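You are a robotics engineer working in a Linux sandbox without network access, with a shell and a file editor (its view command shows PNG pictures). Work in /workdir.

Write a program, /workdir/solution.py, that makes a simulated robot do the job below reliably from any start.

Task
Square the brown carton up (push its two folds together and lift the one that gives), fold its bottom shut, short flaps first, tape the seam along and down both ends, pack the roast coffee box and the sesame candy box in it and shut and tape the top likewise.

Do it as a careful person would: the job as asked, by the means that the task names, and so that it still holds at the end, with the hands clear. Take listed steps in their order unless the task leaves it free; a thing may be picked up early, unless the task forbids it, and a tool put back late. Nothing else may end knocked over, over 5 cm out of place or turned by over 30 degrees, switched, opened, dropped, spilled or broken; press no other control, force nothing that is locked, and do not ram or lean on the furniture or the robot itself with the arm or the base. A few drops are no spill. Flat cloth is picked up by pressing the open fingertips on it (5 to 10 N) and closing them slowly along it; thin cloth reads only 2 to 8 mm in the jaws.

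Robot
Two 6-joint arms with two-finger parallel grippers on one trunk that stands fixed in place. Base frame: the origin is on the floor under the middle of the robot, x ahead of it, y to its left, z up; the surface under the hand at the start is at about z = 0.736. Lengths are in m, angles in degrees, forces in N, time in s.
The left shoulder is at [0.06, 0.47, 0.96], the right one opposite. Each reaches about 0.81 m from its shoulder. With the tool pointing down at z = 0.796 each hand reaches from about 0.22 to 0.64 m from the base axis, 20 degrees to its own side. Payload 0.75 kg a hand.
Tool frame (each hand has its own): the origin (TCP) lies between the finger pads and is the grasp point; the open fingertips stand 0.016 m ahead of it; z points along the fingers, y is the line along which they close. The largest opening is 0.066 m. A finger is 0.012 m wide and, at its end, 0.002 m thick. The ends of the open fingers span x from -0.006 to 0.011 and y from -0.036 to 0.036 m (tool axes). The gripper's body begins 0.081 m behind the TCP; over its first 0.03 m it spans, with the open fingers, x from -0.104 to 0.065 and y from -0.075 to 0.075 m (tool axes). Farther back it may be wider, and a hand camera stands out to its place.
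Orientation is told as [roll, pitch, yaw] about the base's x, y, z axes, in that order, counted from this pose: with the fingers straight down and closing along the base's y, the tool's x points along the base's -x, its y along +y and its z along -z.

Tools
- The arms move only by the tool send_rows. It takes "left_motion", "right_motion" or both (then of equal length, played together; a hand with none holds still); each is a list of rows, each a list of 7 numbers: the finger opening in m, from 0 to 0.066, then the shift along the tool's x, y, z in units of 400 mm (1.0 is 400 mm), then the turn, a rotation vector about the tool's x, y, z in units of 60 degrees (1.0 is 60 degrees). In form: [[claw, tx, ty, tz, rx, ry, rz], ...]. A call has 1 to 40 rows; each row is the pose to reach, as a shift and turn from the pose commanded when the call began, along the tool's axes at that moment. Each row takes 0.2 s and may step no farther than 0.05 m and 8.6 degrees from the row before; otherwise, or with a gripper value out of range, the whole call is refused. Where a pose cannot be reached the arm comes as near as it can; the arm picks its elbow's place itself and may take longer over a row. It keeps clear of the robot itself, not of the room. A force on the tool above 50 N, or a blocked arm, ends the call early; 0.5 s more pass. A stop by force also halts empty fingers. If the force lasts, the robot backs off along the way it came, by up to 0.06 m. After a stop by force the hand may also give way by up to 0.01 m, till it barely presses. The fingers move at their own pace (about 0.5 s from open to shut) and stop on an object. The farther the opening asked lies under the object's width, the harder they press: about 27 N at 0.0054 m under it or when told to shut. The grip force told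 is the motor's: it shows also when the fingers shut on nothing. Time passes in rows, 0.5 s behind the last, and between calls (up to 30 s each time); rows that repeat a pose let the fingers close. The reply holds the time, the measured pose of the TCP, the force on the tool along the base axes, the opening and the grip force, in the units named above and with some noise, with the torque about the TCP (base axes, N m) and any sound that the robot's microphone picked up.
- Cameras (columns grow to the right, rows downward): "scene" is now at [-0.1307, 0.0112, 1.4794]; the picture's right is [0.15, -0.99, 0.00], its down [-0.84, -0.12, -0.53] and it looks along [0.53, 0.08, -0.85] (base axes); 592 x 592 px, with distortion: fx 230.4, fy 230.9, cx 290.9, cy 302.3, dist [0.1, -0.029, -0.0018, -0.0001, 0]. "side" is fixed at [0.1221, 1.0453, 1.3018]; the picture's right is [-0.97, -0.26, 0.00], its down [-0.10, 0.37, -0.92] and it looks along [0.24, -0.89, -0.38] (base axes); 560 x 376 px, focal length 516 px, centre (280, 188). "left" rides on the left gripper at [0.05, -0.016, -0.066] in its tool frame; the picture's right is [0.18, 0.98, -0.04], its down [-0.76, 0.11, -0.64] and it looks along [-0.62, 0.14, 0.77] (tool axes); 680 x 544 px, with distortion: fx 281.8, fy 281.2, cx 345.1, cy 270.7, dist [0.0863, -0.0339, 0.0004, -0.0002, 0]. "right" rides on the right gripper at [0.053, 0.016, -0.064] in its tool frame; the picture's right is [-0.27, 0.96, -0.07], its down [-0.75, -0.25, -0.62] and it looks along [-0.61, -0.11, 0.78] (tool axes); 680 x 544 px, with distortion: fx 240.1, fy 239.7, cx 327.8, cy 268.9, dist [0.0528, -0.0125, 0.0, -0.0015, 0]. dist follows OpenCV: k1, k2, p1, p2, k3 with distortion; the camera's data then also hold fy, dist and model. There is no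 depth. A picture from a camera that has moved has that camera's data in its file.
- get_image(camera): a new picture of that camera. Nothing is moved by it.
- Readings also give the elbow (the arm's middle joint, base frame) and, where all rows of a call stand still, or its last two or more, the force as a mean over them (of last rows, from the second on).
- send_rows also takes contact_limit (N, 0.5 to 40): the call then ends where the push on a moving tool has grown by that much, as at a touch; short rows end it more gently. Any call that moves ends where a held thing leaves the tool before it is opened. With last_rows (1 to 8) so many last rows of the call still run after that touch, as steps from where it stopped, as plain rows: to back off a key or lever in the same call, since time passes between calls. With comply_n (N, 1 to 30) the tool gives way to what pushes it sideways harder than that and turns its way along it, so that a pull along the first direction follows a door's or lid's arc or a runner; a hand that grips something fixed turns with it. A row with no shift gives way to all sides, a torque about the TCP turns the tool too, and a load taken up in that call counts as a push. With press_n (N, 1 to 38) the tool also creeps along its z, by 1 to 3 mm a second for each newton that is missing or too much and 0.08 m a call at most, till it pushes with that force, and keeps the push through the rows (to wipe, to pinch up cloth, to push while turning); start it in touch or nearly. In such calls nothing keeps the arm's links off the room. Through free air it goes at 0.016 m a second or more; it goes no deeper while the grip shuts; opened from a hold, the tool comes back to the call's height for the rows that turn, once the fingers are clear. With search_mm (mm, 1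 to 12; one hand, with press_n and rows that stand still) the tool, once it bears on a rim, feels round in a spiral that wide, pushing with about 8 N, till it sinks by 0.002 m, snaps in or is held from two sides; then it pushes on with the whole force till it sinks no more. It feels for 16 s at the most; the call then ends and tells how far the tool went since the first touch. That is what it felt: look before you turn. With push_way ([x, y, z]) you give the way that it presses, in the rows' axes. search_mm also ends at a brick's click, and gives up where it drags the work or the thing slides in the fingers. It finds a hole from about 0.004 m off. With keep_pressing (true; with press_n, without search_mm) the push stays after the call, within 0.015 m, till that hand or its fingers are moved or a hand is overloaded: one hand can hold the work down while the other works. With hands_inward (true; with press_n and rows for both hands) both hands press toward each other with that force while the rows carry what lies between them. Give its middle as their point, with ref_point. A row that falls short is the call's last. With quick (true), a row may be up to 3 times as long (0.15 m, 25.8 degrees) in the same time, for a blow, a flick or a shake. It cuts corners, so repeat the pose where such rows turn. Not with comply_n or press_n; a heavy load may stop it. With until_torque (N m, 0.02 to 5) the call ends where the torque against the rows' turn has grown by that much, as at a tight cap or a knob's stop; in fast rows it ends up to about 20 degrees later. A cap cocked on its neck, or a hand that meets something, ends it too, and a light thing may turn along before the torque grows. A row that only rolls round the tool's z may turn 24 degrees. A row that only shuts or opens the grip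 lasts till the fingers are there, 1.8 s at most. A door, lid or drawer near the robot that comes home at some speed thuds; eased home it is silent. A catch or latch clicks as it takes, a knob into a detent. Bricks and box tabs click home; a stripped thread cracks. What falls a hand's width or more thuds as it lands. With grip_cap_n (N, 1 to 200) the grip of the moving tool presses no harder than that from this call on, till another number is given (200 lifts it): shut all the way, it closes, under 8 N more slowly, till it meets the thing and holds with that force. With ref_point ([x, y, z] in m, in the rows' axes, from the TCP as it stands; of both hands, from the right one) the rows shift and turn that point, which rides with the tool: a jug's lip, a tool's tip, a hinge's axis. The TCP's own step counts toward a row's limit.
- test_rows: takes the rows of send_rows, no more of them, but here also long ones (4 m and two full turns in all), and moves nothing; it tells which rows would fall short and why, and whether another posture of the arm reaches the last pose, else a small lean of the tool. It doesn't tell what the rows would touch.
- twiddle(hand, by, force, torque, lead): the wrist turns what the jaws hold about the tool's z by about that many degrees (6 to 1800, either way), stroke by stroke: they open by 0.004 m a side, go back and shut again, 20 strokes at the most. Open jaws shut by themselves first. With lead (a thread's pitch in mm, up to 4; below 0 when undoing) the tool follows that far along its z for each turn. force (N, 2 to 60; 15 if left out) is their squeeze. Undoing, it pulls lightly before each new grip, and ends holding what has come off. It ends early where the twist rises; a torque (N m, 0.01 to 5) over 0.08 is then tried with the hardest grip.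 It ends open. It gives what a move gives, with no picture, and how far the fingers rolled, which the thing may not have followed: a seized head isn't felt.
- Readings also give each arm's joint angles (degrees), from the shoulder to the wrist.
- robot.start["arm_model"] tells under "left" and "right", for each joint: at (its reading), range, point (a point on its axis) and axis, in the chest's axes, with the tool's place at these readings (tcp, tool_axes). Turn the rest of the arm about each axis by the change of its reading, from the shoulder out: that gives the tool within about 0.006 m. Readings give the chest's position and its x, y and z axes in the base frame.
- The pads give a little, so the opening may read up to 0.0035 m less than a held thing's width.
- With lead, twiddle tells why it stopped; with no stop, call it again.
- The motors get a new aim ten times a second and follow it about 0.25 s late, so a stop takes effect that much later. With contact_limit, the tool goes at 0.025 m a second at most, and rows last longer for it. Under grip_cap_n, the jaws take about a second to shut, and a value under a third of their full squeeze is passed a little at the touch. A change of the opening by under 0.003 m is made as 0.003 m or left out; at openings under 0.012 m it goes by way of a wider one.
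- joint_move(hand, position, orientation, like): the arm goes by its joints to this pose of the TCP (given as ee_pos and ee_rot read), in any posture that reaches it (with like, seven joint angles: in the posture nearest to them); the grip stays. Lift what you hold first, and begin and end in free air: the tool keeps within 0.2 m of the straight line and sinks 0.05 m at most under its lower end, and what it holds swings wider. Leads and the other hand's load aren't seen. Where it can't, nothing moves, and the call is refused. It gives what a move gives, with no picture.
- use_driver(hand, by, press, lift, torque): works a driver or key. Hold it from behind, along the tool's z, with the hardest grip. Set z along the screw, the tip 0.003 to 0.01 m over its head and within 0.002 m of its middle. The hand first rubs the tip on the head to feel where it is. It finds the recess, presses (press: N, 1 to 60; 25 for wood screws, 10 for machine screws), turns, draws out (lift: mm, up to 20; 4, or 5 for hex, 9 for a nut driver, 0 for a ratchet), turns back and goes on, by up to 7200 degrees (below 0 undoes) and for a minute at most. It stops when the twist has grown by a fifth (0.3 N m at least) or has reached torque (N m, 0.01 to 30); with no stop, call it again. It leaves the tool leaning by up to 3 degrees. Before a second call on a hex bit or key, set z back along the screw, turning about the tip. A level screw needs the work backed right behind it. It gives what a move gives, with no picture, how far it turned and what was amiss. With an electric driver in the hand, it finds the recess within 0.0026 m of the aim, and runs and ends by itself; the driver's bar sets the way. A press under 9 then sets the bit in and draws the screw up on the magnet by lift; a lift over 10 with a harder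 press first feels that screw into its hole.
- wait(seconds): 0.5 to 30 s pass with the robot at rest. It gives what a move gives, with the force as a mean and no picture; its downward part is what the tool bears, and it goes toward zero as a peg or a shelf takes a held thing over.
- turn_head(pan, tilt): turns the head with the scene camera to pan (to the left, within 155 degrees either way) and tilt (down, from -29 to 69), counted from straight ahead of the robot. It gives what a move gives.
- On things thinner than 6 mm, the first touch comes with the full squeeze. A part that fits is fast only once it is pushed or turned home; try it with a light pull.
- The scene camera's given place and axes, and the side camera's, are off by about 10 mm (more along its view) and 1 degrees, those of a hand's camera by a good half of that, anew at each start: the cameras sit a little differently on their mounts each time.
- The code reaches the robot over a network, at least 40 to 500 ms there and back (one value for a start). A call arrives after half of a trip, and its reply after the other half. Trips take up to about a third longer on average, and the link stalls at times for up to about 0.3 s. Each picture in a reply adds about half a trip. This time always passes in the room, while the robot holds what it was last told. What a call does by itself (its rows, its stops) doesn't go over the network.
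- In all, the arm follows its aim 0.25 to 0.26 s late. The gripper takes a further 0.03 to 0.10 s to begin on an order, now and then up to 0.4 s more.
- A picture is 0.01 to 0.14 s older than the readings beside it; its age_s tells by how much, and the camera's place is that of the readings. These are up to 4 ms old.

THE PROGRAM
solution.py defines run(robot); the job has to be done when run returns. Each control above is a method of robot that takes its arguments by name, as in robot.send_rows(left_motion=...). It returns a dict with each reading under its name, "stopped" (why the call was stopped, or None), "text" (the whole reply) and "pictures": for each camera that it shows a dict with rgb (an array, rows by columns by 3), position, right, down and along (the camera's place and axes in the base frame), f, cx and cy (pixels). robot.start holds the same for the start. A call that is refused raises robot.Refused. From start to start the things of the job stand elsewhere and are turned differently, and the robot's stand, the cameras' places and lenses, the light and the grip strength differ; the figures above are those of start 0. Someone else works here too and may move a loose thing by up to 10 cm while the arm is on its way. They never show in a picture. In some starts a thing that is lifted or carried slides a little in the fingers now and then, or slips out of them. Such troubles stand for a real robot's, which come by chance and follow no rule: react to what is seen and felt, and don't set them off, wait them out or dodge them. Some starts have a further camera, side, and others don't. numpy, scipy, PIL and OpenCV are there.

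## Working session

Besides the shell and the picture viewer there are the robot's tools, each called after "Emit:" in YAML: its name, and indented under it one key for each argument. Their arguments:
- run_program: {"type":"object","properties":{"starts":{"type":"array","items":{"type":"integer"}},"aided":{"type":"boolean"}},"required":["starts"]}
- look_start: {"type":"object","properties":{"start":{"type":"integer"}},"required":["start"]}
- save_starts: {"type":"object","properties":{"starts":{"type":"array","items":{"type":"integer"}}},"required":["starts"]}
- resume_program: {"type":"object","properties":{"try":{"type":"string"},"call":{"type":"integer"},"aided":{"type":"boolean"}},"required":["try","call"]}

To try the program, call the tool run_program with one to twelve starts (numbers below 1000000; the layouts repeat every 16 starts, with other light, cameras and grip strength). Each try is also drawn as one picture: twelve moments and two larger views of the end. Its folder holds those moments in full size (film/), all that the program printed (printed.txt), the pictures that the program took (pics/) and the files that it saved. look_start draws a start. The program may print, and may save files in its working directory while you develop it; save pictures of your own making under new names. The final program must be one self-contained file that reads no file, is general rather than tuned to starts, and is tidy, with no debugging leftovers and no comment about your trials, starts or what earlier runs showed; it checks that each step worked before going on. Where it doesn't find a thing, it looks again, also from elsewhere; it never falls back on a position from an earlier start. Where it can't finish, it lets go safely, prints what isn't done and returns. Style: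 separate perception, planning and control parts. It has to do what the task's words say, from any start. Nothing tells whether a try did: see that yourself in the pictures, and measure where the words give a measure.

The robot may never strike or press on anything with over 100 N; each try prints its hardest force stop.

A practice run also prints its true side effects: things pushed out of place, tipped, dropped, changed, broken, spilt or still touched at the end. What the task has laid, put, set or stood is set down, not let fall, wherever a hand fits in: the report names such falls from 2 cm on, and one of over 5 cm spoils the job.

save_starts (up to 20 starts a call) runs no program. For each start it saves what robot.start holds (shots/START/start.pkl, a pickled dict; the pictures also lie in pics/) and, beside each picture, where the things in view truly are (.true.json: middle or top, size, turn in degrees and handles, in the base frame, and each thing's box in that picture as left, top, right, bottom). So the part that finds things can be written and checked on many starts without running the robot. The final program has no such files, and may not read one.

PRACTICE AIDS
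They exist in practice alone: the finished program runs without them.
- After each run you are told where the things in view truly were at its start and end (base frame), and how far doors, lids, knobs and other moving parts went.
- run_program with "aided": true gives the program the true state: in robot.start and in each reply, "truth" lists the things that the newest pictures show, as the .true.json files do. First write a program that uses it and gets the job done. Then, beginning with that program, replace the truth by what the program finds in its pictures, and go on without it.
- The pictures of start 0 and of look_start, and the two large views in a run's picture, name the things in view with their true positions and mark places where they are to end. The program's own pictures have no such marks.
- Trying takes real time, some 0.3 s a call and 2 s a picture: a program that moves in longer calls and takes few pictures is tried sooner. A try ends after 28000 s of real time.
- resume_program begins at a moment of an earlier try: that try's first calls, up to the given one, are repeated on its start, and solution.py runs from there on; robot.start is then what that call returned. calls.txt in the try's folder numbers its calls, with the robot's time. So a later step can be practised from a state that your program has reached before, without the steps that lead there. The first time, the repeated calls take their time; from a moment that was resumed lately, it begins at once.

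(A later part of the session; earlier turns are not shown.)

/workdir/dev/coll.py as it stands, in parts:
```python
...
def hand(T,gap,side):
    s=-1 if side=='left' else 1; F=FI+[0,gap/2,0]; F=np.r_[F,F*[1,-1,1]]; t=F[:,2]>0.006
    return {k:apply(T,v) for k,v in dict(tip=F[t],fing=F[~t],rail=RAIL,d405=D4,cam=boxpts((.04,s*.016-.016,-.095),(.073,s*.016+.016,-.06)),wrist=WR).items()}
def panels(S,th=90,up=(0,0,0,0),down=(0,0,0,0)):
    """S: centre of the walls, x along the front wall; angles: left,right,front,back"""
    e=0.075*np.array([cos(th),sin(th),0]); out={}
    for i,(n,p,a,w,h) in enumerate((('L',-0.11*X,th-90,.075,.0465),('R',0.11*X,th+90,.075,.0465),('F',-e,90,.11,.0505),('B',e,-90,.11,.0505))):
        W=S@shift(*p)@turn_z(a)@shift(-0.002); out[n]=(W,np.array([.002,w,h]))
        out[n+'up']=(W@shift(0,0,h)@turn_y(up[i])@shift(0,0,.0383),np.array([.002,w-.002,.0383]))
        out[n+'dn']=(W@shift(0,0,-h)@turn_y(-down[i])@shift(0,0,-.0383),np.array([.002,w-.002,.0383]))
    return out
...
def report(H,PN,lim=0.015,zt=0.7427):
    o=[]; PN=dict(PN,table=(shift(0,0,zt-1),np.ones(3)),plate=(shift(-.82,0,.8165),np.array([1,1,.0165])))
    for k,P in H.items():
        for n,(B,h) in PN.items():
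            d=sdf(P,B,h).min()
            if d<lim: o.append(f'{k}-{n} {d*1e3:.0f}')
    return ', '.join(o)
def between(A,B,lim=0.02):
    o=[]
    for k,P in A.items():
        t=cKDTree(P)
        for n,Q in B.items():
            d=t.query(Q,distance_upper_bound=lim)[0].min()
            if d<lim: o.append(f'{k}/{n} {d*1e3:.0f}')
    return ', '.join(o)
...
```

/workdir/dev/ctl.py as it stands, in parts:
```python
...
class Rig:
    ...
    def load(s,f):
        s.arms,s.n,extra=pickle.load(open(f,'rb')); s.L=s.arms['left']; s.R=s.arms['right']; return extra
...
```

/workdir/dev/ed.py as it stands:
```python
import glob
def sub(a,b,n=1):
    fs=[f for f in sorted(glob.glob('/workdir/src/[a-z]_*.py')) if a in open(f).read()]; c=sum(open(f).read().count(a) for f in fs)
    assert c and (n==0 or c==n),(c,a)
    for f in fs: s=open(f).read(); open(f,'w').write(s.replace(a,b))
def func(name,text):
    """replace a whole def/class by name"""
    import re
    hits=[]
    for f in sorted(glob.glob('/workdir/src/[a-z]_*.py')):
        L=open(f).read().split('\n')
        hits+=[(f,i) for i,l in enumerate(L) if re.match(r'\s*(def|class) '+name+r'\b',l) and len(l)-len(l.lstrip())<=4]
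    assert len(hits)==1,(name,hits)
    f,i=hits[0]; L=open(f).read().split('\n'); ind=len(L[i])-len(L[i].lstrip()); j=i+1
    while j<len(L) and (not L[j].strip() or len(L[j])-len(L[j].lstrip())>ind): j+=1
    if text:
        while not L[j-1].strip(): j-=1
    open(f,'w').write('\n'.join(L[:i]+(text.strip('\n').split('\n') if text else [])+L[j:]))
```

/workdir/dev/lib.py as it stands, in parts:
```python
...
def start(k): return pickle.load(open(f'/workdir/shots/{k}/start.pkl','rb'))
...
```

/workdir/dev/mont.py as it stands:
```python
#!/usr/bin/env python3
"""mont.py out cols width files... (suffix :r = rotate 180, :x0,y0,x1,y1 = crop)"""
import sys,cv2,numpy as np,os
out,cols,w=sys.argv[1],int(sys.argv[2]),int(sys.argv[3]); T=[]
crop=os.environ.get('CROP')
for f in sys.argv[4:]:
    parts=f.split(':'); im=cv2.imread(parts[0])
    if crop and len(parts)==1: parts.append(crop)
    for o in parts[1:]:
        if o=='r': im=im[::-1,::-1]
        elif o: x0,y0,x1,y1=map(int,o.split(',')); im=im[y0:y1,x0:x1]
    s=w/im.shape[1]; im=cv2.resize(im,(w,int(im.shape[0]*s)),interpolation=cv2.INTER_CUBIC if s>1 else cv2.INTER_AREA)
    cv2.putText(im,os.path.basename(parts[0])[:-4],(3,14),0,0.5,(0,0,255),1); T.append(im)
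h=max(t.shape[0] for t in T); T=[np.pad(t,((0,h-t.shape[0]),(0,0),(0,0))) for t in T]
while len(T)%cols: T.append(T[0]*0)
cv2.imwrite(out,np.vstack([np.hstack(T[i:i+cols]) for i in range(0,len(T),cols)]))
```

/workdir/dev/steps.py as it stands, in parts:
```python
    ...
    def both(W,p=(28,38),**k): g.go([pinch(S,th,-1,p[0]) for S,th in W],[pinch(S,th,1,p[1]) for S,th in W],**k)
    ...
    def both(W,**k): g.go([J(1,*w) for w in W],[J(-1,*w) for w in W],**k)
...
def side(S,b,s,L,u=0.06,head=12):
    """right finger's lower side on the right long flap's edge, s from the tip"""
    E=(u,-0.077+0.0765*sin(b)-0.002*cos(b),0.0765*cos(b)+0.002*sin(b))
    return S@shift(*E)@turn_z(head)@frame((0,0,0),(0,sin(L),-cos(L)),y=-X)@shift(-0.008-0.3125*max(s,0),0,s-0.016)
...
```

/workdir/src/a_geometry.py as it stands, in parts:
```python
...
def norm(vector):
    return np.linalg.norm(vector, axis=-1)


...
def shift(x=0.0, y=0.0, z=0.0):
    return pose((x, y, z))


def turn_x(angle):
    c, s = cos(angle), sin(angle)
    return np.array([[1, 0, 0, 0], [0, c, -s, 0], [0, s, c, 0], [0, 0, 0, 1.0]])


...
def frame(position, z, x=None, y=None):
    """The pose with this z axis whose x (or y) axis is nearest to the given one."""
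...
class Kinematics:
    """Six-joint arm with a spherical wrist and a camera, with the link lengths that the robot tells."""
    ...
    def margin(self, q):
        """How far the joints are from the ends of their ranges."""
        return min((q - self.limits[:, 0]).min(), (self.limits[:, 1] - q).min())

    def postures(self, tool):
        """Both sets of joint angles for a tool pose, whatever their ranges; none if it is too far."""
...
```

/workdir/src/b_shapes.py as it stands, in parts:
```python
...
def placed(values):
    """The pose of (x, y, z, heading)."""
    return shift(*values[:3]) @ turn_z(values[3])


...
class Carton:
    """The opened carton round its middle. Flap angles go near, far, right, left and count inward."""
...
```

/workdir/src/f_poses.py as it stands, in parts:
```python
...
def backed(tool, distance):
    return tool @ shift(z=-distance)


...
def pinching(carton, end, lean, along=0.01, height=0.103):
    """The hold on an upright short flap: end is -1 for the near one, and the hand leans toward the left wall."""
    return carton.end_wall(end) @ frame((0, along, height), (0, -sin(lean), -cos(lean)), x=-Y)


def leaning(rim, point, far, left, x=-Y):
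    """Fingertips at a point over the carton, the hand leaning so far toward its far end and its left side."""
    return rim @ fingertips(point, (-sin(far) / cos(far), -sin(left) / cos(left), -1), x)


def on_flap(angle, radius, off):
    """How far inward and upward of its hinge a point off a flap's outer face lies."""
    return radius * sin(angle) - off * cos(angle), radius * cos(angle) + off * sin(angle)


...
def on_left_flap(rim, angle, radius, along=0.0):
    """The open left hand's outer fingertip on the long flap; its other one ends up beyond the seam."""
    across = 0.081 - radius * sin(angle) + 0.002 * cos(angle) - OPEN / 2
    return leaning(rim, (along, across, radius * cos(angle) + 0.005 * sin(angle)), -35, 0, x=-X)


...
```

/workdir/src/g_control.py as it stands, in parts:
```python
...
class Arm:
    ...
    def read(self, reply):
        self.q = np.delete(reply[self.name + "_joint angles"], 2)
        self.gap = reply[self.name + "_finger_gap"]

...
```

```bash
cd /workdir; cat dev/coll.py; grep -n "def shut2" -B2 -A42 dev/steps.py | cut -c1-250; python3 -c "
import pickle;s=pickle.load(open('shots/1/start.pkl','rb'));print(s['arm_model']['right']['range'])"
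```

```text
"""design-time clearance model"""
from ctl import *
from scipy.spatial import cKDTree
def boxpts(lo,hi,d=0.004):
    ax=[np.linspace(a,b,max(2,int((b-a)/d)+2)) for a,b in zip(lo,hi)]; G=np.stack(np.meshgrid(*ax,indexing='ij'),-1)
    m=np.ones(G.shape[:3],bool); m[1:-1,1:-1,1:-1]=False; return G[m]
def finger():
    P=[]
    for z in np.linspace(0.016,-0.072,30):
        x0=np.interp(-z,[-.016,.048,.055,.072],[-.003,-.028,-.019,-.019]); x1=np.interp(-z,[-.016,.048,.055,.072],[.008,.028,.019,.019])
        y1=np.interp(-z,[-.016,.03,.05,.072],[.002,.022,.027,.027]); y0=(0.016-z)*0.084
        P+=[(x,y,z) for x in np.linspace(x0,x1,9) for y in(y0,y1)]
    return np.array(P)
FI=finger(); RAIL=np.r_[boxpts((-.025,-.075,-.098),(.025,.075,-.072)),boxpts((-.038,-.02,-.135),(.02,.02,-.072))]; D4=boxpts((-.11,-.023,-.135),(-.057,.023,-.091))
WR=np.array([(0.035*cos(a),0.035*sin(a),z) for a in range(0,360,12) for z in np.arange(-.235,-.135,.005)])
def hand(T,gap,side):
    s=-1 if side=='left' else 1; F=FI+[0,gap/2,0]; F=np.r_[F,F*[1,-1,1]]; t=F[:,2]>0.006
    return {k:apply(T,v) for k,v in dict(tip=F[t],fing=F[~t],rail=RAIL,d405=D4,cam=boxpts((.04,s*.016-.016,-.095),(.073,s*.016+.016,-.06)),wrist=WR).items()}
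def panels(S,th=90,up=(0,0,0,0),down=(0,0,0,0)):
    """S: centre of the walls, x along the front wall; angles: left,right,front,back"""
    e=0.075*np.array([cos(th),sin(th),0]); out={}
    for i,(n,p,a,w,h) in enumerate((('L',-0.11*X,th-90,.075,.0465),('R',0.11*X,th+90,.075,.0465),('F',-e,90,.11,.0505),('B',e,-90,.11,.0505))):
        W=S@shift(*p)@turn_z(a)@shift(-0.002); out[n]=(W,np.array([.002,w,h]))
        out[n+'up']=(W@shift(0,0,h)@turn_y(up[i])@shift(0,0,.0383),np.array([.002,w-.002,.0383]))
        out[n+'dn']=(W@shift(0,0,-h)@turn_y(-down[i])@shift(0,0,-.0383),np.array([.002,w-.002,.0383]))
    return out
def sdf(P,B,h):
    q=np.abs(apply(inverse(B),P))-h; return norm(np.maximum(q,0))+np.minimum(q.max(1),0)
def report(H,PN,lim=0.015,zt=0.7427):
    o=[]; PN=dict(PN,table=(shift(0,0,zt-1),np.ones(3)),plate=(shift(-.82,0,.8165),np.array([1,1,.0165])))
    for k,P in H.items():
        for n,(B,h) in PN.items():
            d=sdf(P,B,h).min()
            if d<lim: o.append(f'{k}-{n} {d*1e3:.0f}')
    return ', '.join(o)
def between(A,B,lim=0.02):
    o=[]
    for k,P in A.items():
        t=cKDTree(P)
        for n,Q in B.items():
            d=t.query(Q,distance_upper_bound=lim)[0].min()
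            if d<lim: o.append(f'{k}/{n} {d*1e3:.0f}')
    return ', '.join(o)
_S=pickle.load(open('/workdir/shots/1/start.pkl','rb')); KIN={h:Kinematics(_S['arm_model'][h],_S['chest position']) for h in HANDS}
def reach(h,T):
    k=KIN[h]; q=k.solve(T); return f"{norm(T[:3,3]-T[:3,2]*k.hand-k.shoulder):.3f} {None if q is None else q.round().astype(int)}"
def check(tag,PN,L=None,R=None,lg=0,rg=0):
    o=[tag]; H={}
    for h,T,gp in(('left',L,lg),('right',R,rg)):
        if T is not None: H[h]=hand(T,gp,h); o.append(f'  {h[0]} {reach(h,T)} {report(H[h],PN)}')
    if len(H)==2 and between(*H.values()): o.append('  LR '+between(*H.values()))
    print('\n'.join(o))
146-    E=(u,-0.077+r*sin(b)-0.002*cos(b),r*cos(b)+0.002*sin(b))
147-    return S@shift(*E)@frame((0,0,0),(0,cos(d),-sin(d)),x=-X)@turn_y(head)@shift(-0.001,-0.034,-0.016)
148:def shut2(g,S):
149-    u,v=S[:3,0],S[:3,1]; W=lean(S,(0.048,0.017,-0.008),-24,16,-Y)@shift(0,0.033)
150-    g.go(right=[shift(0,0,0.05)@g.R.aim,lean(S,(0.14,-0.04,0.11),15,-45,-Y)],rf=0*Z,speed=0.08); g.go(W,[shift(0,0,0.08)@cage(S,-50,0.1,35,u=0.08),cage(S,-40,0.085,12)],rg=0.066,turn=35); st(g,'taken')
151-    g.firm(W,[cage(S,*w) for w in((-15,.068,6),(0,.067,8),(12,.065,19),(25,.063,32))],speed=0.05,most=7); st(g,'long25')
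152-    g.firm(W,[cage(S,*w) for w in((38,.061,42),(50,.058,48))],speed=0.05,most=7); st(g,'long50')
153-    g.firm(W,[cage(S,*w) for w in((63,.052,48),(76,.046,46),(90,.043,44))],speed=0.05,most=7,rf=-5*Z); st(g,'long90')
154-    g.ease(); g.go(rf=-26*Z); g.go(right=[cage(S,90,0.033,33),cage(S,90,0.024,24)],speed=0.04); st(g,'eased')
155-    g.go([lean(S,(0,0.02,0.04),0,16,-Y),lean(S,(-0.02,0.04,0.11),-10,22,-Y)],lg=0.04,speed=0.08); g.save('one',S=S)
156-    def Ll(b,r,u=0): return lean(S,(u,0.077+0.004-r*sin(b)+0.002*cos(b)-0.033,r*cos(b)+0.005*sin(b)),-35,0,-X)
157-    g.go(shift(0,0,0.05)@Ll(-25,0.06),lg=0.066,turn=35); g.go(Ll(-25,0.064))
158-    g.firm([Ll(b,0.064) for b in(-2,8,18,30,45)],speed=0.05,most=7); st(g,'second45')
159-    g.firm([Ll(60,0.058),Ll(75,0.05),Ll(90,0.046)],speed=0.05,most=9); st(g,'second90'); g.ease(); g.go(lf=-14*Z); g.go(Ll(90,0.046,-0.06),speed=0.04); g.go(lf=-28*Z); st(g,'both')
160-    g.go(rf=0*Z); g.go(right=shift(0,-0.1,0.05)@g.R.aim); st(g,'held')
161-
162-def pinch2(S,th,s,p,y=0.0,z=0.107): return S@shift(s*0.11)@turn_z(th-90)@frame((s*0.002,y,z),(0,-sin(p),-cos(p)),x=-Y)
163-def open2(g,C):
164-    u=C[:3,0]
165-    def K(s,x,z,t): return C@tip((x,0,z),(-s*sin(t),0,-cos(t)),x=-Y)@shift(-0.0025)
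166-    def A(th,d=0,t=38): return K(1,0.11+0.15*cos(th)+0.0016+d,0.004+0.15*sin(th)-0.0012+0.0025*sin(th),t)
167-    g.jump('left',K(-1,-0.13,0.06,38)); g.jump('right',K(1,0.28,0.06,38))
168-    g.go(K(-1,-0.125,0.003,38),A(2,0.012),speed=0.06,lg=0,rg=0)
169-    g.go(K(-1,-0.1116,0.003,38),A(2),speed=0.03)
170-    g.go(lf=5*u,rf=-5*u); g.go(right=shift(0,0,0.02)@A(2),speed=0.03)
171-    for F in(11,14,17,20,24):
172-        g.go(lf=F*u,rf=-F*u); print(F,g.err(),g.angles())
173-        if g.thing('brown carton back wall')['now']<176: break
174-    g.go(K(-1,-0.1116,0.004,44),[A(t) for t in(20,30,40)],speed=0.04,lf=6*u,rf=-6*u); st(g,'th40')
175-    g.go(right=[A(th,0,45) for th in(50,60,70,80,88)],speed=0.06,lf=1*u,rf=-1*u); st(g,'th88'); g.go(rf=-6*Z)
176-    g.go([K(-1,-0.14,0.01,44),K(-1,-0.2,0.15,60)],speed=0.12,lf=0*u,lg=0.05); st(g,'pressed')
177-def stand2(g):
178-    t=g.thing('brown carton'); C=shift(*t['centre'][:2],zt)@turn_z(t['yaw']); th=g.thing('brown carton left wall')['now']
179-    if th<10: C,th=shift(.4,.04,zt)@turn_z(-100),90
180-    H=lambda S,th:pinch2(S,th,-1,38,0.018); T=H(lying(C,th),th)
181-    g.jump('left',shift(0,0.08,0.03)@T@shift(0,0,-0.06)); g.go([T@shift(0,0,-0.06),T],speed=0.08); g.go(lg=0,hold=2); st(g,'lpinch')
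182-    g.go(rf=0*Z); g.go(right=[shift(*C[:3,0]*0.04)@shift(0,0,0.01)@g.R.aim,shift(*C[:3,0]*0.13)@shift(0,0,0.1)@g.R.aim],speed=0.06); st(g,'roff')
183-    E=shift(0.37,0,zt+0.127); B=H(E@turn_z(-35),55)
184-    for f,z in((0.1,0.02),(0.3,0.04),(0.5,0.045),(0.7,0.04),(0.9,0.025),(1,0.012)): g.go(shift(0,0,z)@blend(T,B,f),speed=0.08); st(g,f'up{int(f*10)}')
185-    g.go(B,speed=0.04); st(g,'stood'); g.save('stood')
186-    S,th,P=standing(g); S=S@shift(0,0,0.127)
187-    if th<10: S,th=E@turn_z(-35),55
188-    G=lambda S,th:pinch2(S,th,1,-25,0.01,0.103); T=G(S,th)
189-    g.go(rg=0.05); g.jump('right',shift(0,-0.06,0)@T@shift(0,0,-0.06)); g.go(right=[T@shift(0,0,-0.06),T]); g.go(rg=0,hold=2); st(g,'pinched')
190-    def both(W,**k): g.go([H(*w) for w in W],[G(*w) for w in W],**k)
[[-175.0, 175.0], [-104.0, 70.0], [0.0, 0.0], [2.0, 178.0], [-175.0, 175.0], [-105.0, 126.0], [-175.0, 175.0]]
```

```bash
cd /workdir; python3 dev/mont.py /tmp/m.png 4 400 $(for i in 262 266 270 274 276 278 280 282; do echo runs/059_start1/pics/${i}_scene.png:200,160,400,340; done); ls runs/059_start1/pics | grep -c png; ls runs/059_start1/pics | grep png | tail -3; ls runs/059_start1/film
```

```text
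59
355_scene.png
359_scene.png
360_right.png
00_150s.png
01_239s.png
02_284s.png
03_293s.png
04_303s.png
05_319s.png
06_327s.png
07_340s.png
08_344s.png
09_349s.png
10_356s.png
11_376s.png
```

View /tmp/m.png

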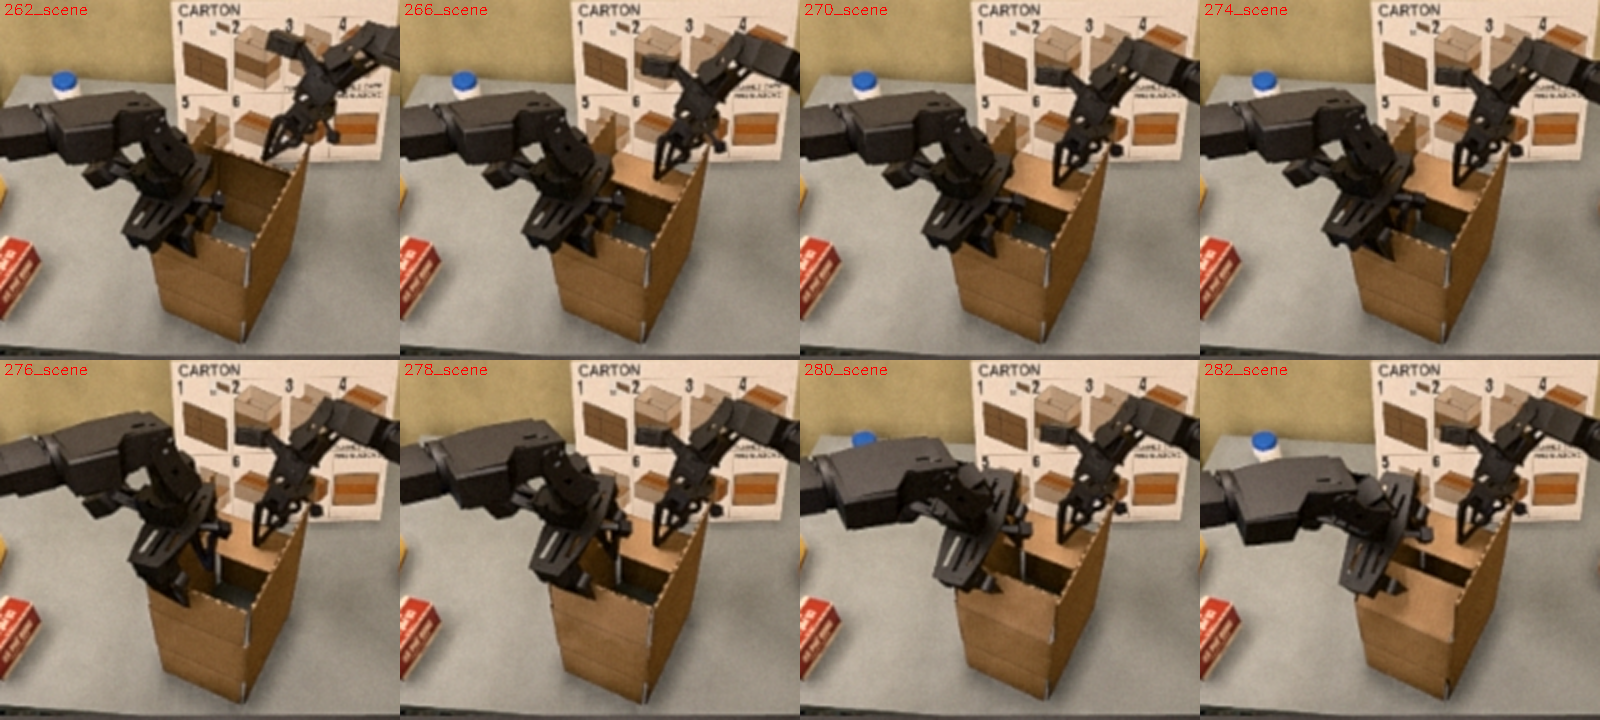

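```bash
cd /workdir
cat > dev/fine.py <<'EOF'
"""design-time clearance model on top of src"""
from lib import *
from scipy.spatial import cKDTree
_s=open('/workdir/dev/coll.py').read(); exec(_s[_s.index('def boxpts'):_s.index('_S=pickle')])
_S=start(1); KIN={h:Kinematics(h,_S) for h in HANDS}; ZT=0.7427
def reach(h,T):
    k=KIN[h]; return f"{norm(T[:3,3]-T[:3,2]*k.hand-k.shoulder):.3f} "+' '.join(f'{q.round().astype(int)}m{k.margin(q):.0f}' for q in k.postures(T) if k.margin(q)>-12)
def check(tag,c,L=None,R=None,lg=0,rg=0,lim=0.015):
    PN=panels(c.middle,c.corner,c.upper,(c.lower,)*4); o=[tag]; H={}
    for h,T,gp in(('left',L,lg),('right',R,rg)):
        if T is not None: H[h]=hand(T,gp,h); o.append(f'  {h[0]} {reach(h,T)} {report(H[h],PN,lim)}')
    if len(H)==2 and between(*H.values()): o.append('  LR '+between(*H.values()))
    print('\n'.join(o))
def C(top,up,x=.375,y=0,h=-25): return Carton(placed((x,y,ZT+(HALF_SHUT if top else HALF_TUBE),h)),90,up,90*top)
EOF
cd dev; cat > /tmp/d.py <<'EOF'
from fine import *
for x in(Y,-Y):
  for far,left,y in((24,-16,-.017),(24,-8,-.005),(30,-5,0),(35,0,-.01),(35,-10,0)):
    for a in(0,45):
      c=C(0,(96,96,0,a)); W=leaning(c.rim,(-.048,y,-.008),far,left,x); W=W@shift(y=np.sign(W[:3,1]@c.rim[:3,0])*OPEN/2)
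      check(f'x{x[1]} {far} {left} {y} a{a}',c,R=W,rg=OPEN)
EOF
python3 /tmp/d.py 2>&1 | head -1; PYTHONPATH=. python3 /tmp/d.py
```

```text
Traceback (most recent call last):Traceback (most recent call last):
  File "/tmp/d.py", line 1, in <module>
    from fine import *
  File "/workdir/dev/fine.py", line 2, in <module>
    from lib import *
  File "/workdir/dev/lib.py", line 3, in <module>
    for _f in sorted(_g.glob('/workdir/src/[a-z]_*.py')): exec(compile(open(_f).read(),_f,'exec'))
                                                          ~~~~^^^^^^^^^^^^^^^^^^^^^^^^^^^^^^^^^^^^
  File "/workdir/src/a_geometry.py", line 6, in <module>
    import cv2
ModuleNotFoundError: No module named 'cv2'
```

```bash
cd /workdir/dev; python3 - < /tmp/d.py
```

```text
x1.0 24 -16 -0.017 a0
  r 0.525 [ 47  35  71  29  69 156]m19 [  47   35   71 -151  -69  -24]m24 tip-Lup -1, fing-Lup 10, fing-Rup -2, fing-F 13, fing-Fup 12, rail-Fup -2
x1.0 24 -16 -0.017 a45
  r 0.525 [ 47  35  71  29  69 156]m19 [  47   35   71 -151  -69  -24]m24 tip-Lup -1, fing-Lup 10, fing-Rup -2, fing-F 13, fing-Fup 12, rail-Fup -2, cam-Bup -2
x1.0 24 -8 -0.005 a0
  r 0.563 [ 48  44  55  25  82 161]m14 [  48   44   55 -155  -82  -19]m20 tip-Lup 0, fing-Lup 11, fing-Rup -2, rail-Fup 14, d405-Fup -1
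x1.0 24 -8 -0.005 a45
  r 0.563 [ 48  44  55  25  82 161]m14 [  48   44   55 -155  -82  -19]m20 tip-Lup 0, fing-Lup 11, fing-Rup -2, fing-Bup 10, rail-Fup 14, d405-Fup -1, cam-Bup -2
x1.0 30 -5 0 a0
  r 0.581 [ 47  50  44  30  91 162]m13 [  47   50   44 -150  -91  -18]m14 tip-Lup 0, fing-Lup 11, fing-Rup -2, d405-Fup -2, cam-Bup 10
x1.0 30 -5 0 a45
  r 0.581 [ 47  50  44  30  91 162]m13 [  47   50   44 -150  -91  -18]m14 tip-Lup 0, fing-Lup 11, fing-Rup -2, fing-Bup 2, rail-Bup 6, d405-Fup -2, cam-Bup -2
x1.0 35 0 -0.01 a0
  r 0.589 [ 46  55  38  33  98 163]m12 [  46   55   38 -147  -98  -17]m7 tip-Lup 1, fing-Lup 12, fing-Rup -2, rail-Rup 6, d405-Fup -2, cam-Bup 14
x1.0 35 0 -0.01 a45
  r 0.589 [ 46  55  38  33  98 163]m12 [  46   55   38 -147  -98  -17]m7 tip-Lup 1, fing-Lup 12, fing-Rup -2, fing-Bup 8, rail-Rup 6, rail-Bup 9, d405-Fup -2, cam-Bup -2
x1.0 35 -10 0 a0
  r 0.569 [ 45  48  51  36  86 158]m17 [  45   48   51 -144  -86  -22]m19 tip-Lup 0, fing-Lup 10, fing-Rup -2, rail-Rup 3, rail-Fup 14, d405-Fup -2
x1.0 35 -10 0 a45
  r 0.569 [ 45  48  51  36  86 158]m17 [  45   48   51 -144  -86  -22]m19 tip-Lup 0, fing-Lup 10, fing-Rup -2, fing-Bup 6, rail-Rup 3, rail-Fup 14, rail-Bup 12, d405-Fup -2, cam-Bup -2
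x-1.0 24 -16 -0.017 a0
  r 0.530 [ 48  36  69  29  70 -23]m34 [  48   36   69 -151  -70  157]m18 tip-Lup -1, fing-Lup 10, fing-Rup -2, rail-Fup 7, cam-Fup -2
x-1.0 24 -16 -0.017 a45
  r 0.530 [ 48  36  69  29  70 -23]m34 [  48   36   69 -151  -70  157]m18 tip-Lup -1, fing-Lup 10, fing-Rup -2, rail-Fup 7, cam-Fup -2
x-1.0 24 -8 -0.005 a0
  r 0.568 [ 49  45  52  25  83 -18]m25 [  49   45   52 -155  -83  162]m13 tip-Lup 0, fing-Lup 11, fing-Rup -2, d405-Bup 1, cam-Fup -2
x-1.0 24 -8 -0.005 a45
  r 0.568 [ 49  45  52  25  83 -18]m25 [  49   45   52 -155  -83  162]m13 tip-Lup 0, fing-Lup 11, fing-Rup -2, fing-Bup 5, rail-Bup -0, cam-Fup -2
x-1.0 30 -5 0 a0
  r 0.586 [ 47  52  41  30  92 -17]m18 [  47   52   41 -150  -92  163]m12 tip-Lup 0, fing-Lup 12, fing-Rup -2, d405-Bup -2, cam-Fup -2
x-1.0 30 -5 0 a45
  r 0.586 [ 47  52  41  30  92 -17]m18 [  47   52   41 -150  -92  163]m12 tip-Lup 0, fing-Lup 12, fing-Rup -2, fing-Bup -2, rail-Bup -2, cam-Fup -2
x-1.0 35 0 -0.01 a0
  r 0.594 [ 46  57  34  33 100 -16]m13 [  46   57   34 -147 -100  164]m5 tip-Lup 1, fing-Lup 12, fing-Rup -2, rail-Rup 6, d405-Bup -1, cam-Fup -2
x-1.0 35 0 -0.01 a45
  r 0.594 [ 46  57  34  33 100 -16]m13 [  46   57   34 -147 -100  164]m5 tip-Lup 1, fing-Lup 12, fing-Rup -2, fing-Bup 3, rail-Rup 6, rail-Bup -2, d405-Bup 12, cam-Fup -2
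x-1.0 35 -10 0 a0
  r 0.574 [ 45  49  49  36  87 -21]m21 [  45   49   49 -144  -87  159]m16 tip-Lup 0, fing-Lup 11, fing-Rup -2, rail-Rup 3, d405-Bup -2, cam-Fup -2
x-1.0 35 -10 0 a45
  r 0.574 [ 45  49  49  36  87 -21]m21 [  45   49   49 -144  -87  159]m16 tip-Lup 0, fing-Lup 11, fing-Rup -2, fing-Bup 2, rail-Rup 3, rail-Bup -2, d405-Bup 12, cam-Fup -2
```

```bash
cd /workdir/dev; python3 - <<'EOF'
from fine import *
def LP(rim,side,a,t=58,x0=-.101,r0=.066,xs=1): return rim@shift(0,side*.077)@turn_x(side*a)@frame((x0,0,r0),(sin(t),0,-cos(t)),x=xs*X)
def W(rim,far=24,left=-16,y=-.012): T=leaning(rim,(-.048,y,-.008),far,left); return T@shift(y=-OPEN/2)
for top in(1,):
 for xs in(1,-1):
  for a in(-12,25,55):
    c=C(top,(96,96,-43,a)); check(f'top{top} xs{xs} a{a}',c,L=LP(c.rim,1,a,xs=xs),lg=.003,R=W(c.rim),rg=OPEN)
  c=C(top,(90,90,-43,78)); check('78',c,L=LP(c.rim,1,78,xs=xs),lg=.003)
  for a in(-45,0,40,78):
    c=C(top,(90,90,a,45)); check(f'right a{a}',c,L=LP(c.rim,-1,a,xs=xs),lg=.003,lim=.03)
EOF
```

```text
top1 xs1 a-12
  l 0.285 [  65    7  135 -118   32  -25]m43 [ 65   7 135  62 -32 155]m20 tip-Bup -1, fing-Bup 1
  r 0.521 [ 48  42  73  31  61 -29]m28 [  48   42   73 -149  -61  151]m24 tip-Lup -1, fing-Lup 10, fing-Rup -2, cam-Fup 2
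top1 xs1 a25
  l 0.361 [ 78  20 118 -84  55 -79]m50 [ 78  20 118  96 -55 101]m50 tip-Bup -1, fing-Bup 1
  r 0.521 [ 48  42  73  31  61 -29]m28 [  48   42   73 -149  -61  151]m24 tip-Lup -1, fing-Lup 10, fing-Rup -2, d405-Bup 14, cam-Fup 2
top1 xs1 a55
  l 0.416 [  84   35  104  -81   74 -102]m35 [ 84  35 104  99 -74  78]m31 tip-Bup -1, fing-Bup 1, rail-plate 6, d405-plate 6
  r 0.521 [ 48  42  73  31  61 -29]m28 [  48   42   73 -149  -61  151]m24 tip-Lup -1, fing-Lup 10, fing-Rup -2, fing-Bup 14, cam-Fup 2
78
  l 0.446 [  86   47   96  -84   86 -117]m23 [ 86  47  96  96 -86  63]m19 tip-L 14, tip-Lup 7, tip-Bup -1, fing-L 2, fing-Lup 1, fing-Bup 1, rail-plate 3, d405-plate -5, wrist-plate 7
right a-45
  l 0.536 [  91   50   67  -70   80 -114]m20 [ 91  50  67 110 -80  66]m20 tip-Fup -1, fing-Fup 1, rail-plate 18, d405-plate 11
right a0
  l 0.431 [ 85  27 101 -78  49 -66]m43 [ 85  27 101 102 -49 114]m43 tip-Fup -1, fing-Fup 1
right a40
  l 0.337 [  76   20  124 -133   37   17]m42 [  76   20  124   47  -37 -163]m12 tip-Fup -1, fing-Fup 1, fing-Bup 19, d405-plate 14
right a78
  l 0.304 [  68   35  131 -167   70   77]m8 [  68   35  131   13  -70 -103]m35 tip-L 14, tip-Lup 7, tip-Fup -1, fing-L 2, fing-Lup 1, fing-Fup 1, fing-Bup 11, rail-plate 14, d405-plate -5, cam-L 7, cam-Lup 8, cam-B 7, cam-Bup 8, wrist-plate 10
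top1 xs-1 a-12
  l 0.285 [  65    7  135 -118   32  155]m20 [ 65   7 135  62 -32 -25]m43 tip-Bup -1, fing-Bup 1
  r 0.521 [ 48  42  73  31  61 -29]m28 [  48   42   73 -149  -61  151]m24 tip-Lup -1, fing-Lup 10, fing-Rup -2, cam-Fup 2
top1 xs-1 a25
  l 0.361 [ 78  20 118 -84  55 101]m50 [ 78  20 118  96 -55 -79]m50 tip-Bup -1, fing-Bup 1
  r 0.521 [ 48  42  73  31  61 -29]m28 [  48   42   73 -149  -61  151]m24 tip-Lup -1, fing-Lup 10, fing-Rup -2, d405-Bup 14, cam-Fup 2
top1 xs-1 a55
  l 0.416 [ 84  35 104 -81  74  78]m35 [  84   35  104   99  -74 -102]m31 tip-Bup -1, fing-Bup 1, rail-plate 6
  r 0.521 [ 48  42  73  31  61 -29]m28 [  48   42   73 -149  -61  151]m24 tip-Lup -1, fing-Lup 10, fing-Rup -2, fing-Bup 14, cam-Fup 2
78
  l 0.446 [ 86  47  96 -84  86  63]m23 [  86   47   96   96  -86 -117]m19 tip-L 12, tip-Lup 6, tip-Bup -1, fing-L 2, fing-Lup 1, fing-Bup 1, rail-plate 3, d405-Fup 12, cam-plate 3, wrist-plate 7
right a-45
  l 0.536 [ 91  50  67 -70  80  66]m20 [  91   50   67  110  -80 -114]m20 tip-Fup -1, fing-Fup 1, rail-plate 18, cam-plate 15
right a0
  l 0.431 [ 85  27 101 -78  49 114]m43 [ 85  27 101 102 -49 -66]m43 tip-Fup -1, fing-Fup 1
right a40
  l 0.337 [  76   20  124 -133   37 -163]m12 [ 76  20 124  47 -37  17]m50 tip-Fup -1, fing-Fup 1, fing-Bup 20
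right a78
  l 0.304 [  68   35  131 -167   70 -103]m8 [ 68  35 131  13 -70  77]m35 tip-L 12, tip-Lup 6, tip-Fup -1, fing-L 2, fing-Lup 1, fing-Fup 1, fing-Bup 12, rail-plate 20, cam-plate 21, wrist-plate 10
```

```bash
cd /workdir/dev; python3 - <<'EOF'
from fine import *
def LP(rim,side,a,t=58,x0=-.101,r0=.066,xs=-1): return rim@shift(0,side*.077)@turn_x(side*a)@frame((x0,0,r0),(sin(t),0,-cos(t)),x=xs*X)
def W(rim,far=24,left=-16,y=-.012): T=leaning(rim,(-.048,y,-.008),far,left); return T@shift(y=-OPEN/2)
for t in(42,50):
 for xs in(1,-1):
  for a in(25,50):
    c=C(1,(96,96,-43,a)); check(f't{t} xs{xs} a{a}',c,L=LP(c.rim,1,a,t,xs=xs,r0=.07),lg=.003,R=W(c.rim),rg=OPEN,lim=0)
  c=C(1,(90,90,-43,74)); check('74',c,L=LP(c.rim,1,74,t,xs=xs,r0=.07),lg=.003,lim=.03)
  for a in(74,):
    c=C(1,(90,90,a,42)); check(f'right a{a}',c,L=LP(c.rim,-1,a,t,xs=xs,r0=.07),lg=.003,lim=.03)
EOF
```

```text
t42 xs1 a25
  l 0.405 [  76   19  107  -59   57 -103]m51 [ 76  19 107 121 -57  77]m48 tip-Bup -1
  r 0.521 [ 48  42  73  31  61 -29]m28 [  48   42   73 -149  -61  151]m24 tip-Lup -1, fing-Rup -2
t42 xs1 a50
  l 0.458 [  82   35   93  -63   78 -114]m35 [ 82  35  93 117 -78  66]m27 tip-Bup -1
  r 0.521 [ 48  42  73  31  61 -29]m28 [  48   42   73 -149  -61  151]m24 tip-Lup -1, fing-Rup -2
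74
  l 0.496 [  85   50   81  -70   94 -125]m20 [ 85  50  81 110 -94  55]m11 tip-L 16, tip-Lup 12, tip-Bup -1, fing-L 8, fing-Lup 7, fing-F 26, fing-Fup 27, fing-Bup 1, rail-L 17, rail-Lup 19, rail-F 21, rail-Fup 24, rail-plate -0, d405-plate 8, cam-Fup 13, wrist-plate 27
right a74
  l 0.301 [ 58  30 132 164  60  84]m11 [ 58  30 132 -16 -60 -96]m40 tip-L 16, tip-Lup 12, tip-Fup -1, fing-L 8, fing-Lup 7, fing-Fup 1, fing-B 26, fing-Bup 0, rail-L 17, rail-Lup 19, rail-B 21, rail-Bup 23, d405-plate 8, cam-L 12, cam-Lup 10, cam-B 10, cam-Bup 1
t42 xs-1 a25
  l 0.405 [ 76  19 107 -59  57  77]m51 [  76   19  107  121  -57 -103]m48 tip-Bup -1
  r 0.521 [ 48  42  73  31  61 -29]m28 [  48   42   73 -149  -61  151]m24 tip-Lup -1, fing-Rup -2
t42 xs-1 a50
  l 0.458 [ 82  35  93 -63  78  66]m35 [  82   35   93  117  -78 -114]m27 tip-Bup -1
  r 0.521 [ 48  42  73  31  61 -29]m28 [  48   42   73 -149  -61  151]m24 tip-Lup -1, fing-Rup -2
74
  l 0.496 [ 85  50  81 -70  94  55]m20 [  85   50   81  110  -94 -125]m11 tip-L 14, tip-Lup 11, tip-Bup -1, fing-L 8, fing-Lup 7, fing-F 26, fing-Fup 27, fing-Bup 1, rail-L 17, rail-Lup 19, rail-F 21, rail-Fup 21, rail-plate -0, d405-Fup -2, cam-plate 5, wrist-plate 27
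right a74
  l 0.301 [ 58  30 132 164  60 -96]m11 [ 58  30 132 -16 -60  84]m40 tip-L 14, tip-Lup 11, tip-Fup -1, fing-L 8, fing-Lup 7, fing-Fup 1, fing-B 26, fing-Bup 1, rail-L 17, rail-Lup 19, rail-B 21, rail-Bup 16
t50 xs1 a25
  l 0.383 [ 77  19 113 -71  55 -92]m51 [ 77  19 113 109 -55  88]m50 tip-Bup -1
  r 0.521 [ 48  42  73  31  61 -29]m28 [  48   42   73 -149  -61  151]m24 tip-Lup -1, fing-Rup -2
t50 xs1 a50
  l 0.434 [  83   33  100  -71   74 -107]m37 [ 83  33 100 109 -74  73]m31 tip-Bup -1
  r 0.521 [ 48  42  73  31  61 -29]m28 [  48   42   73 -149  -61  151]m24 tip-Lup -1, fing-Rup -2
74
  l 0.471 [  85   48   89  -76   89 -120]m22 [ 85  48  89 104 -89  60]m16 tip-L 17, tip-Lup 12, tip-Bup -1, fing-L 9, fing-Lup 7, fing-F 29, fing-Bup 1, rail-L 26, rail-Lup 28, rail-plate -2, d405-plate 3, cam-Fup 21, wrist-plate 23
right a74
  l 0.298 [ 63  31 132 179  63  78]m-4 [  63   31  132   -1  -63 -102]m39 tip-L 17, tip-Lup 12, tip-Fup -1, fing-L 9, fing-Lup 7, fing-Fup 1, fing-B 29, fing-Bup 5, rail-L 26, rail-Lup 28, d405-plate 3, cam-L 13, cam-Lup 12, cam-B 11, cam-Bup 6
t50 xs-1 a25
  l 0.383 [ 77  19 113 -71  55  88]m51 [ 77  19 113 109 -55 -92]m50 tip-Bup -1
  r 0.521 [ 48  42  73  31  61 -29]m28 [  48   42   73 -149  -61  151]m24 tip-Lup -1, fing-Rup -2
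t50 xs-1 a50
  l 0.434 [ 83  33 100 -71  74  73]m37 [  83   33  100  109  -74 -107]m31 tip-Bup -1
  r 0.521 [ 48  42  73  31  61 -29]m28 [  48   42   73 -149  -61  151]m24 tip-Lup -1, fing-Rup -2
74
  l 0.471 [ 85  48  89 -76  89  60]m22 [  85   48   89  104  -89 -120]m16 tip-L 15, tip-Lup 11, tip-Bup -1, fing-L 9, fing-Lup 7, fing-F 29, fing-Bup 1, rail-L 26, rail-Lup 28, rail-plate -2, d405-Fup -1, cam-plate 1, wrist-plate 23
right a74
  l 0.298 [  63   31  132  179   63 -102]m-4 [ 63  31 132  -1 -63  78]m39 tip-L 15, tip-Lup 11, tip-Fup -1, fing-L 9, fing-Lup 7, fing-Fup 1, fing-B 29, fing-Bup 6, rail-L 26, rail-Lup 28, rail-Bup 24, cam-plate 28
```

```bash
cd /workdir/dev; python3 - <<'EOF'
from ed import *
func('on_near_flap','''
def on_near_flap(rim, angle, radius):
    """The left hand's far fingertip on the near flap; its other one ends up outside the wall."""
    inward, up = on_flap(angle, radius, 0.003)
    return leaning(rim, (inward - 0.112, 0.018, up - CARD), -26, 8) @ shift(y=0.027)
''')
func('on_far_flap','''
def on_far_flap(rim, angle, radius):
    inward, up = on_flap(angle, radius, 0.003)
    return leaning(rim, (0.112 - inward, -0.005, up - CARD), min(26, angle / 2 + 5), -18) @ shift(y=OPEN / 2)
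''')
func('on_short_flaps','''
def on_short_flaps(rim):
    """The open right hand holds the near flap down with one fingertip and the far one with the other finger's side."""
    return leaning(rim, (-0.048, -0.012, -0.008), 24, -14) @ shift(y=-OPEN / 2)


def bending(rim, side, angle):
    """The left hand's hold on the near corner of a long flap; side is 1 for the left one."""
    hinge = rim @ shift(y=side * (SIDE - CARD / 2)) @ turn_x(side * angle)
    return hinge @ frame((-0.1, 0, 0.067), (sin(50), 0, -cos(50)), x=-X)
''')
EOF
python3 - <<'EOF'
from fine import *
for top,x in((1,.375),(0,.425)):
  U=lambda a,b,l=-12:C(top,(a,b,-43,l),x)
  P=lambda c:pinching(c,1,-22,0,.087)
  for a in(-12,40,99): c=U(max(a,0),0); check(f'near {a}',c,on_near_flap(c.rim,a,.055-a/9000),P(c),.052,.003)
  for a in(10,50,100): c=U(99,a); check(f'far {a}',c,on_near_flap(c.rim,99,.044),on_far_flap(c.rim,a,.055-a/12000),.052,OPEN)
  c=U(99,98); check('wedge',c,on_near_flap(c.rim,99,.044),on_short_flaps(c.rim),.052,OPEN)
  check('pre',c,backed(bending(c.rim,1,-12),.05),None,.04,lim=.04)
  c=U(96,96,58); check('b',c,bending(c.rim,1,58),on_short_flaps(c.rim),.003,OPEN,lim=.03)
  for a in(35,60,90): c=U(96,96,a); check(f'c {a}',c,on_left_flap(c.rim,a,.064 if a<50 else .05,-.085),on_short_flaps(c.rim),OPEN,OPEN)
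EOF
```

```text
near -12
  l 0.362 [ 71   7 118 -24  33 152]m23 [ 71   7 118 156 -33 -28]m19 tip-Lup 11, fing-Lup 12
  r 0.534 [ 43  39  67  10  53 -27]m31 [  43   39   67 -170  -53  153]m5 tip-Rup -1, fing-Rup 1, cam-Rup 0
near 40
  l 0.389 [ 66  14 111 -21  32 145]m30 [ 66  14 111 159 -32 -35]m16 tip-Lup -0, fing-Lup 8
  r 0.534 [ 43  39  67  10  53 -27]m31 [  43   39   67 -170  -53  153]m5 tip-Rup -1, fing-Rup 1, cam-Rup 0
near 99
  l 0.390 [ 64  21 111 -25  25 148]m27 [ 64  21 111 155 -25 -32]m20 tip-L 1, tip-Lup -0, fing-L 7, fing-Lup 10, d405-Bup 8
  r 0.534 [ 43  39  67  10  53 -27]m31 [  43   39   67 -170  -53  153]m5 tip-Rup -1, fing-Rup 1, cam-Rup 0
far 10
  l 0.390 [ 64  21 111 -25  25 148]m27 [ 64  21 111 155 -25 -32]m20 tip-L 1, tip-Lup -0, fing-L 7, fing-Lup 10, d405-Bup 8
  r 0.548 [ 43  38  62  17  67 -25]m32 [  43   38   62 -163  -67  155]m12 tip-Rup 0, fing-Rup 5
far 50
  l 0.390 [ 64  21 111 -25  25 148]m27 [ 64  21 111 155 -25 -32]m20 tip-L 1, tip-Lup -0, fing-L 7, fing-Lup 10, d405-Bup 8
  r 0.557 [ 41  44  58  31  76 -28]m26 [  41   44   58 -149  -76  152]m23 tip-Rup -0, fing-Rup 10
far 100
  l 0.390 [ 64  21 111 -25  25 148]m27 [ 64  21 111 155 -25 -32]m20 tip-L 1, tip-Lup -0, fing-L 7, fing-Lup 10, d405-Bup 8
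  r 0.546 [ 42  45  63  32  69 -30]m25 [  42   45   63 -148  -69  150]m25 tip-Rup -1, fing-Rup 4
wedge
  l 0.390 [ 64  21 111 -25  25 148]m27 [ 64  21 111 155 -25 -32]m20 tip-L 1, tip-Lup -0, fing-L 7, fing-Lup 10, d405-Bup 8
  r 0.528 [ 48  44  70  30  64 -27]m26 [  48   44   70 -150  -64  153]m22 tip-Lup 3, fing-Lup 14, fing-Rup -2, cam-Fup 5
  LR rail/rail 19
pre
  l 0.278 [ 66  -6 137 -84  24 120]m41 [ 66  -6 137  96 -24 -60]m41 tip-Bup 28, fing-Bup 39
b
  l 0.446 [ 84  38  96 -73  79  69]m32 [  84   38   96  107  -79 -111]m26 tip-L 28, tip-Lup 25, tip-Bup -1, fing-L 24, fing-Lup 23, fing-Bup 1, rail-L 27, rail-Lup 29, rail-F 30, rail-plate 7, cam-plate 21
  r 0.528 [ 48  44  70  30  64 -27]m26 [  48   44   70 -150  -64  153]m22 tip-Lup -0, tip-Rup 19, fing-Lup 10, fing-Rup -2, fing-F 25, fing-Fup 25, fing-Bup 10, rail-Rup 27, rail-Bup 16, cam-Fup 5
c 35
  l 0.412 [ 70  15 106 -39  40  72]m55 [  70   15  106  141  -40 -108]m34 tip-Bup 2, fing-Bup 8
  r 0.528 [ 48  44  70  30  64 -27]m26 [  48   44   70 -150  -64  153]m22 tip-Lup -0, fing-Lup 10, fing-Rup -2, cam-Fup 5
c 60
  l 0.410 [ 71  19 106 -43  37  77]m51 [  71   19  106  137  -37 -103]m38 tip-Bup 2, fing-Bup 9
  r 0.528 [ 48  44  70  30  64 -27]m26 [  48   44   70 -150  -64  153]m22 tip-Lup -0, fing-Lup 10, fing-Rup -2, fing-Bup 9, rail-Bup 14, cam-Fup 5
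c 90
  l 0.411 [ 72  22 106 -46  35  82]m48 [ 72  22 106 134 -35 -98]m41 tip-Lup 6, tip-Bup -0, fing-Lup 13, fing-Bup 8
  r 0.528 [ 48  44  70  30  64 -27]m26 [  48   44   70 -150  -64  153]m22 tip-Lup -0, tip-Bup 6, fing-Lup 10, fing-Rup -2, fing-Bup -0, cam-Fup 5
near -12
  l 0.410 [ 63   4 106 -14  45 134]m41 [ 63   4 106 166 -45 -46]m9 tip-Lup 11, fing-Lup 12
  r 0.590 [ 39  48  37  10  75 -27]m22 [  39   48   37 -170  -75  153]m5 tip-Rup -1, fing-Rup 1, cam-Rup 0
near 40
  l 0.436 [ 59  11  99 -12  44 129]m46 [ 59  11  99 168 -44 -51]m7 tip-Lup -0, fing-Lup 8
  r 0.590 [ 39  48  37  10  75 -27]m22 [  39   48   37 -170  -75  153]m5 tip-Rup -1, fing-Rup 1, cam-Rup 0
near 99
  l 0.431 [ 58  17 100 -13  38 130]m45 [ 58  17 100 167 -38 -50]m8 tip-L 1, tip-Lup -0, fing-L 7, fing-Lup 10, d405-Bup 8
  r 0.590 [ 39  48  37  10  75 -27]m22 [  39   48   37 -170  -75  153]m5 tip-Rup -1, fing-Rup 1, cam-Rup 0
far 10
  l 0.431 [ 58  17 100 -13  38 130]m45 [ 58  17 100 167 -38 -50]m8 tip-L 1, tip-Lup -0, fing-L 7, fing-Lup 10, d405-Bup 8
  r 0.607  tip-Rup 0, fing-Rup 5
far 50
  l 0.431 [ 58  17 100 -13  38 130]m45 [ 58  17 100 167 -38 -50]m8 tip-L 1, tip-Lup -0, fing-L 7, fing-Lup 10, d405-Bup 8
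  r 0.614  tip-Rup -0, fing-Rup 10
far 100
  l 0.431 [ 58  17 100 -13  38 130]m45 [ 58  17 100 167 -38 -50]m8 tip-L 1, tip-Lup -0, fing-L 7, fing-Lup 10, d405-Bup 8
  r 0.598 [ 38  55  29  30  91 -21]m15 [  38   55   29 -150  -91  159]m14 tip-Rup -1, fing-Rup 4
wedge
  l 0.431 [ 58  17 100 -13  38 130]m45 [ 58  17 100 167 -38 -50]m8 tip-L 1, tip-Lup -0, fing-L 7, fing-Lup 10, d405-Bup 8
  r 0.575 [ 44  47  48  27  82 -22]m23 [  44   47   48 -153  -82  158]m17 tip-Lup 3, fing-Lup 14, fing-Rup -2, cam-Fup 5
  LR rail/rail 19
pre
  l 0.335 [ 57 -10 124 -46  24  73]m54 [  57  -10  124  134  -24 -107]m41 tip-Bup 28, fing-Bup 39
b
  l 0.459 [ 78  30  93 -74  78  57]m40 [  78   30   93  106  -78 -123]m27 tip-L 28, tip-Lup 25, tip-Bup -1, fing-L 24, fing-Lup 23, fing-Bup 1, rail-L 27, rail-Lup 29, rail-F 30
  r 0.575 [ 44  47  48  27  82 -22]m23 [  44   47   48 -153  -82  158]m17 tip-Lup -0, tip-Rup 19, fing-Lup 10, fing-Rup -2, fing-F 25, fing-Fup 25, fing-Bup 10, rail-Rup 27, rail-Bup 16, cam-Fup 5
c 35
  l 0.457 [ 64  13  93 -29  49  53]m57 [  64   13   93  151  -49 -127]m24 tip-Bup 2, fing-Bup 8
  r 0.575 [ 44  47  48  27  82 -22]m23 [  44   47   48 -153  -82  158]m17 tip-Lup -0, fing-Lup 10, fing-Rup -2, cam-Fup 5
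c 60
  l 0.451 [ 64  15  95 -31  45  57]m55 [  64   15   95  149  -45 -123]m26 tip-Bup 2, fing-Bup 9
  r 0.575 [ 44  47  48  27  82 -22]m23 [  44   47   48 -153  -82  158]m17 tip-Lup -0, fing-Lup 10, fing-Rup -2, fing-Bup 9, rail-Bup 14, cam-Fup 5
c 90
  l 0.447 [ 65  18  96 -33  43  60]m52 [  65   18   96  147  -43 -120]m28 tip-Lup 6, tip-Bup -0, fing-Lup 13, fing-Bup 8
  r 0.575 [ 44  47  48  27  82 -22]m23 [  44   47   48 -153  -82  158]m17 tip-Lup -0, tip-Bup 6, fing-Lup 10, fing-Rup -2, fing-Bup -0, cam-Fup 5
```

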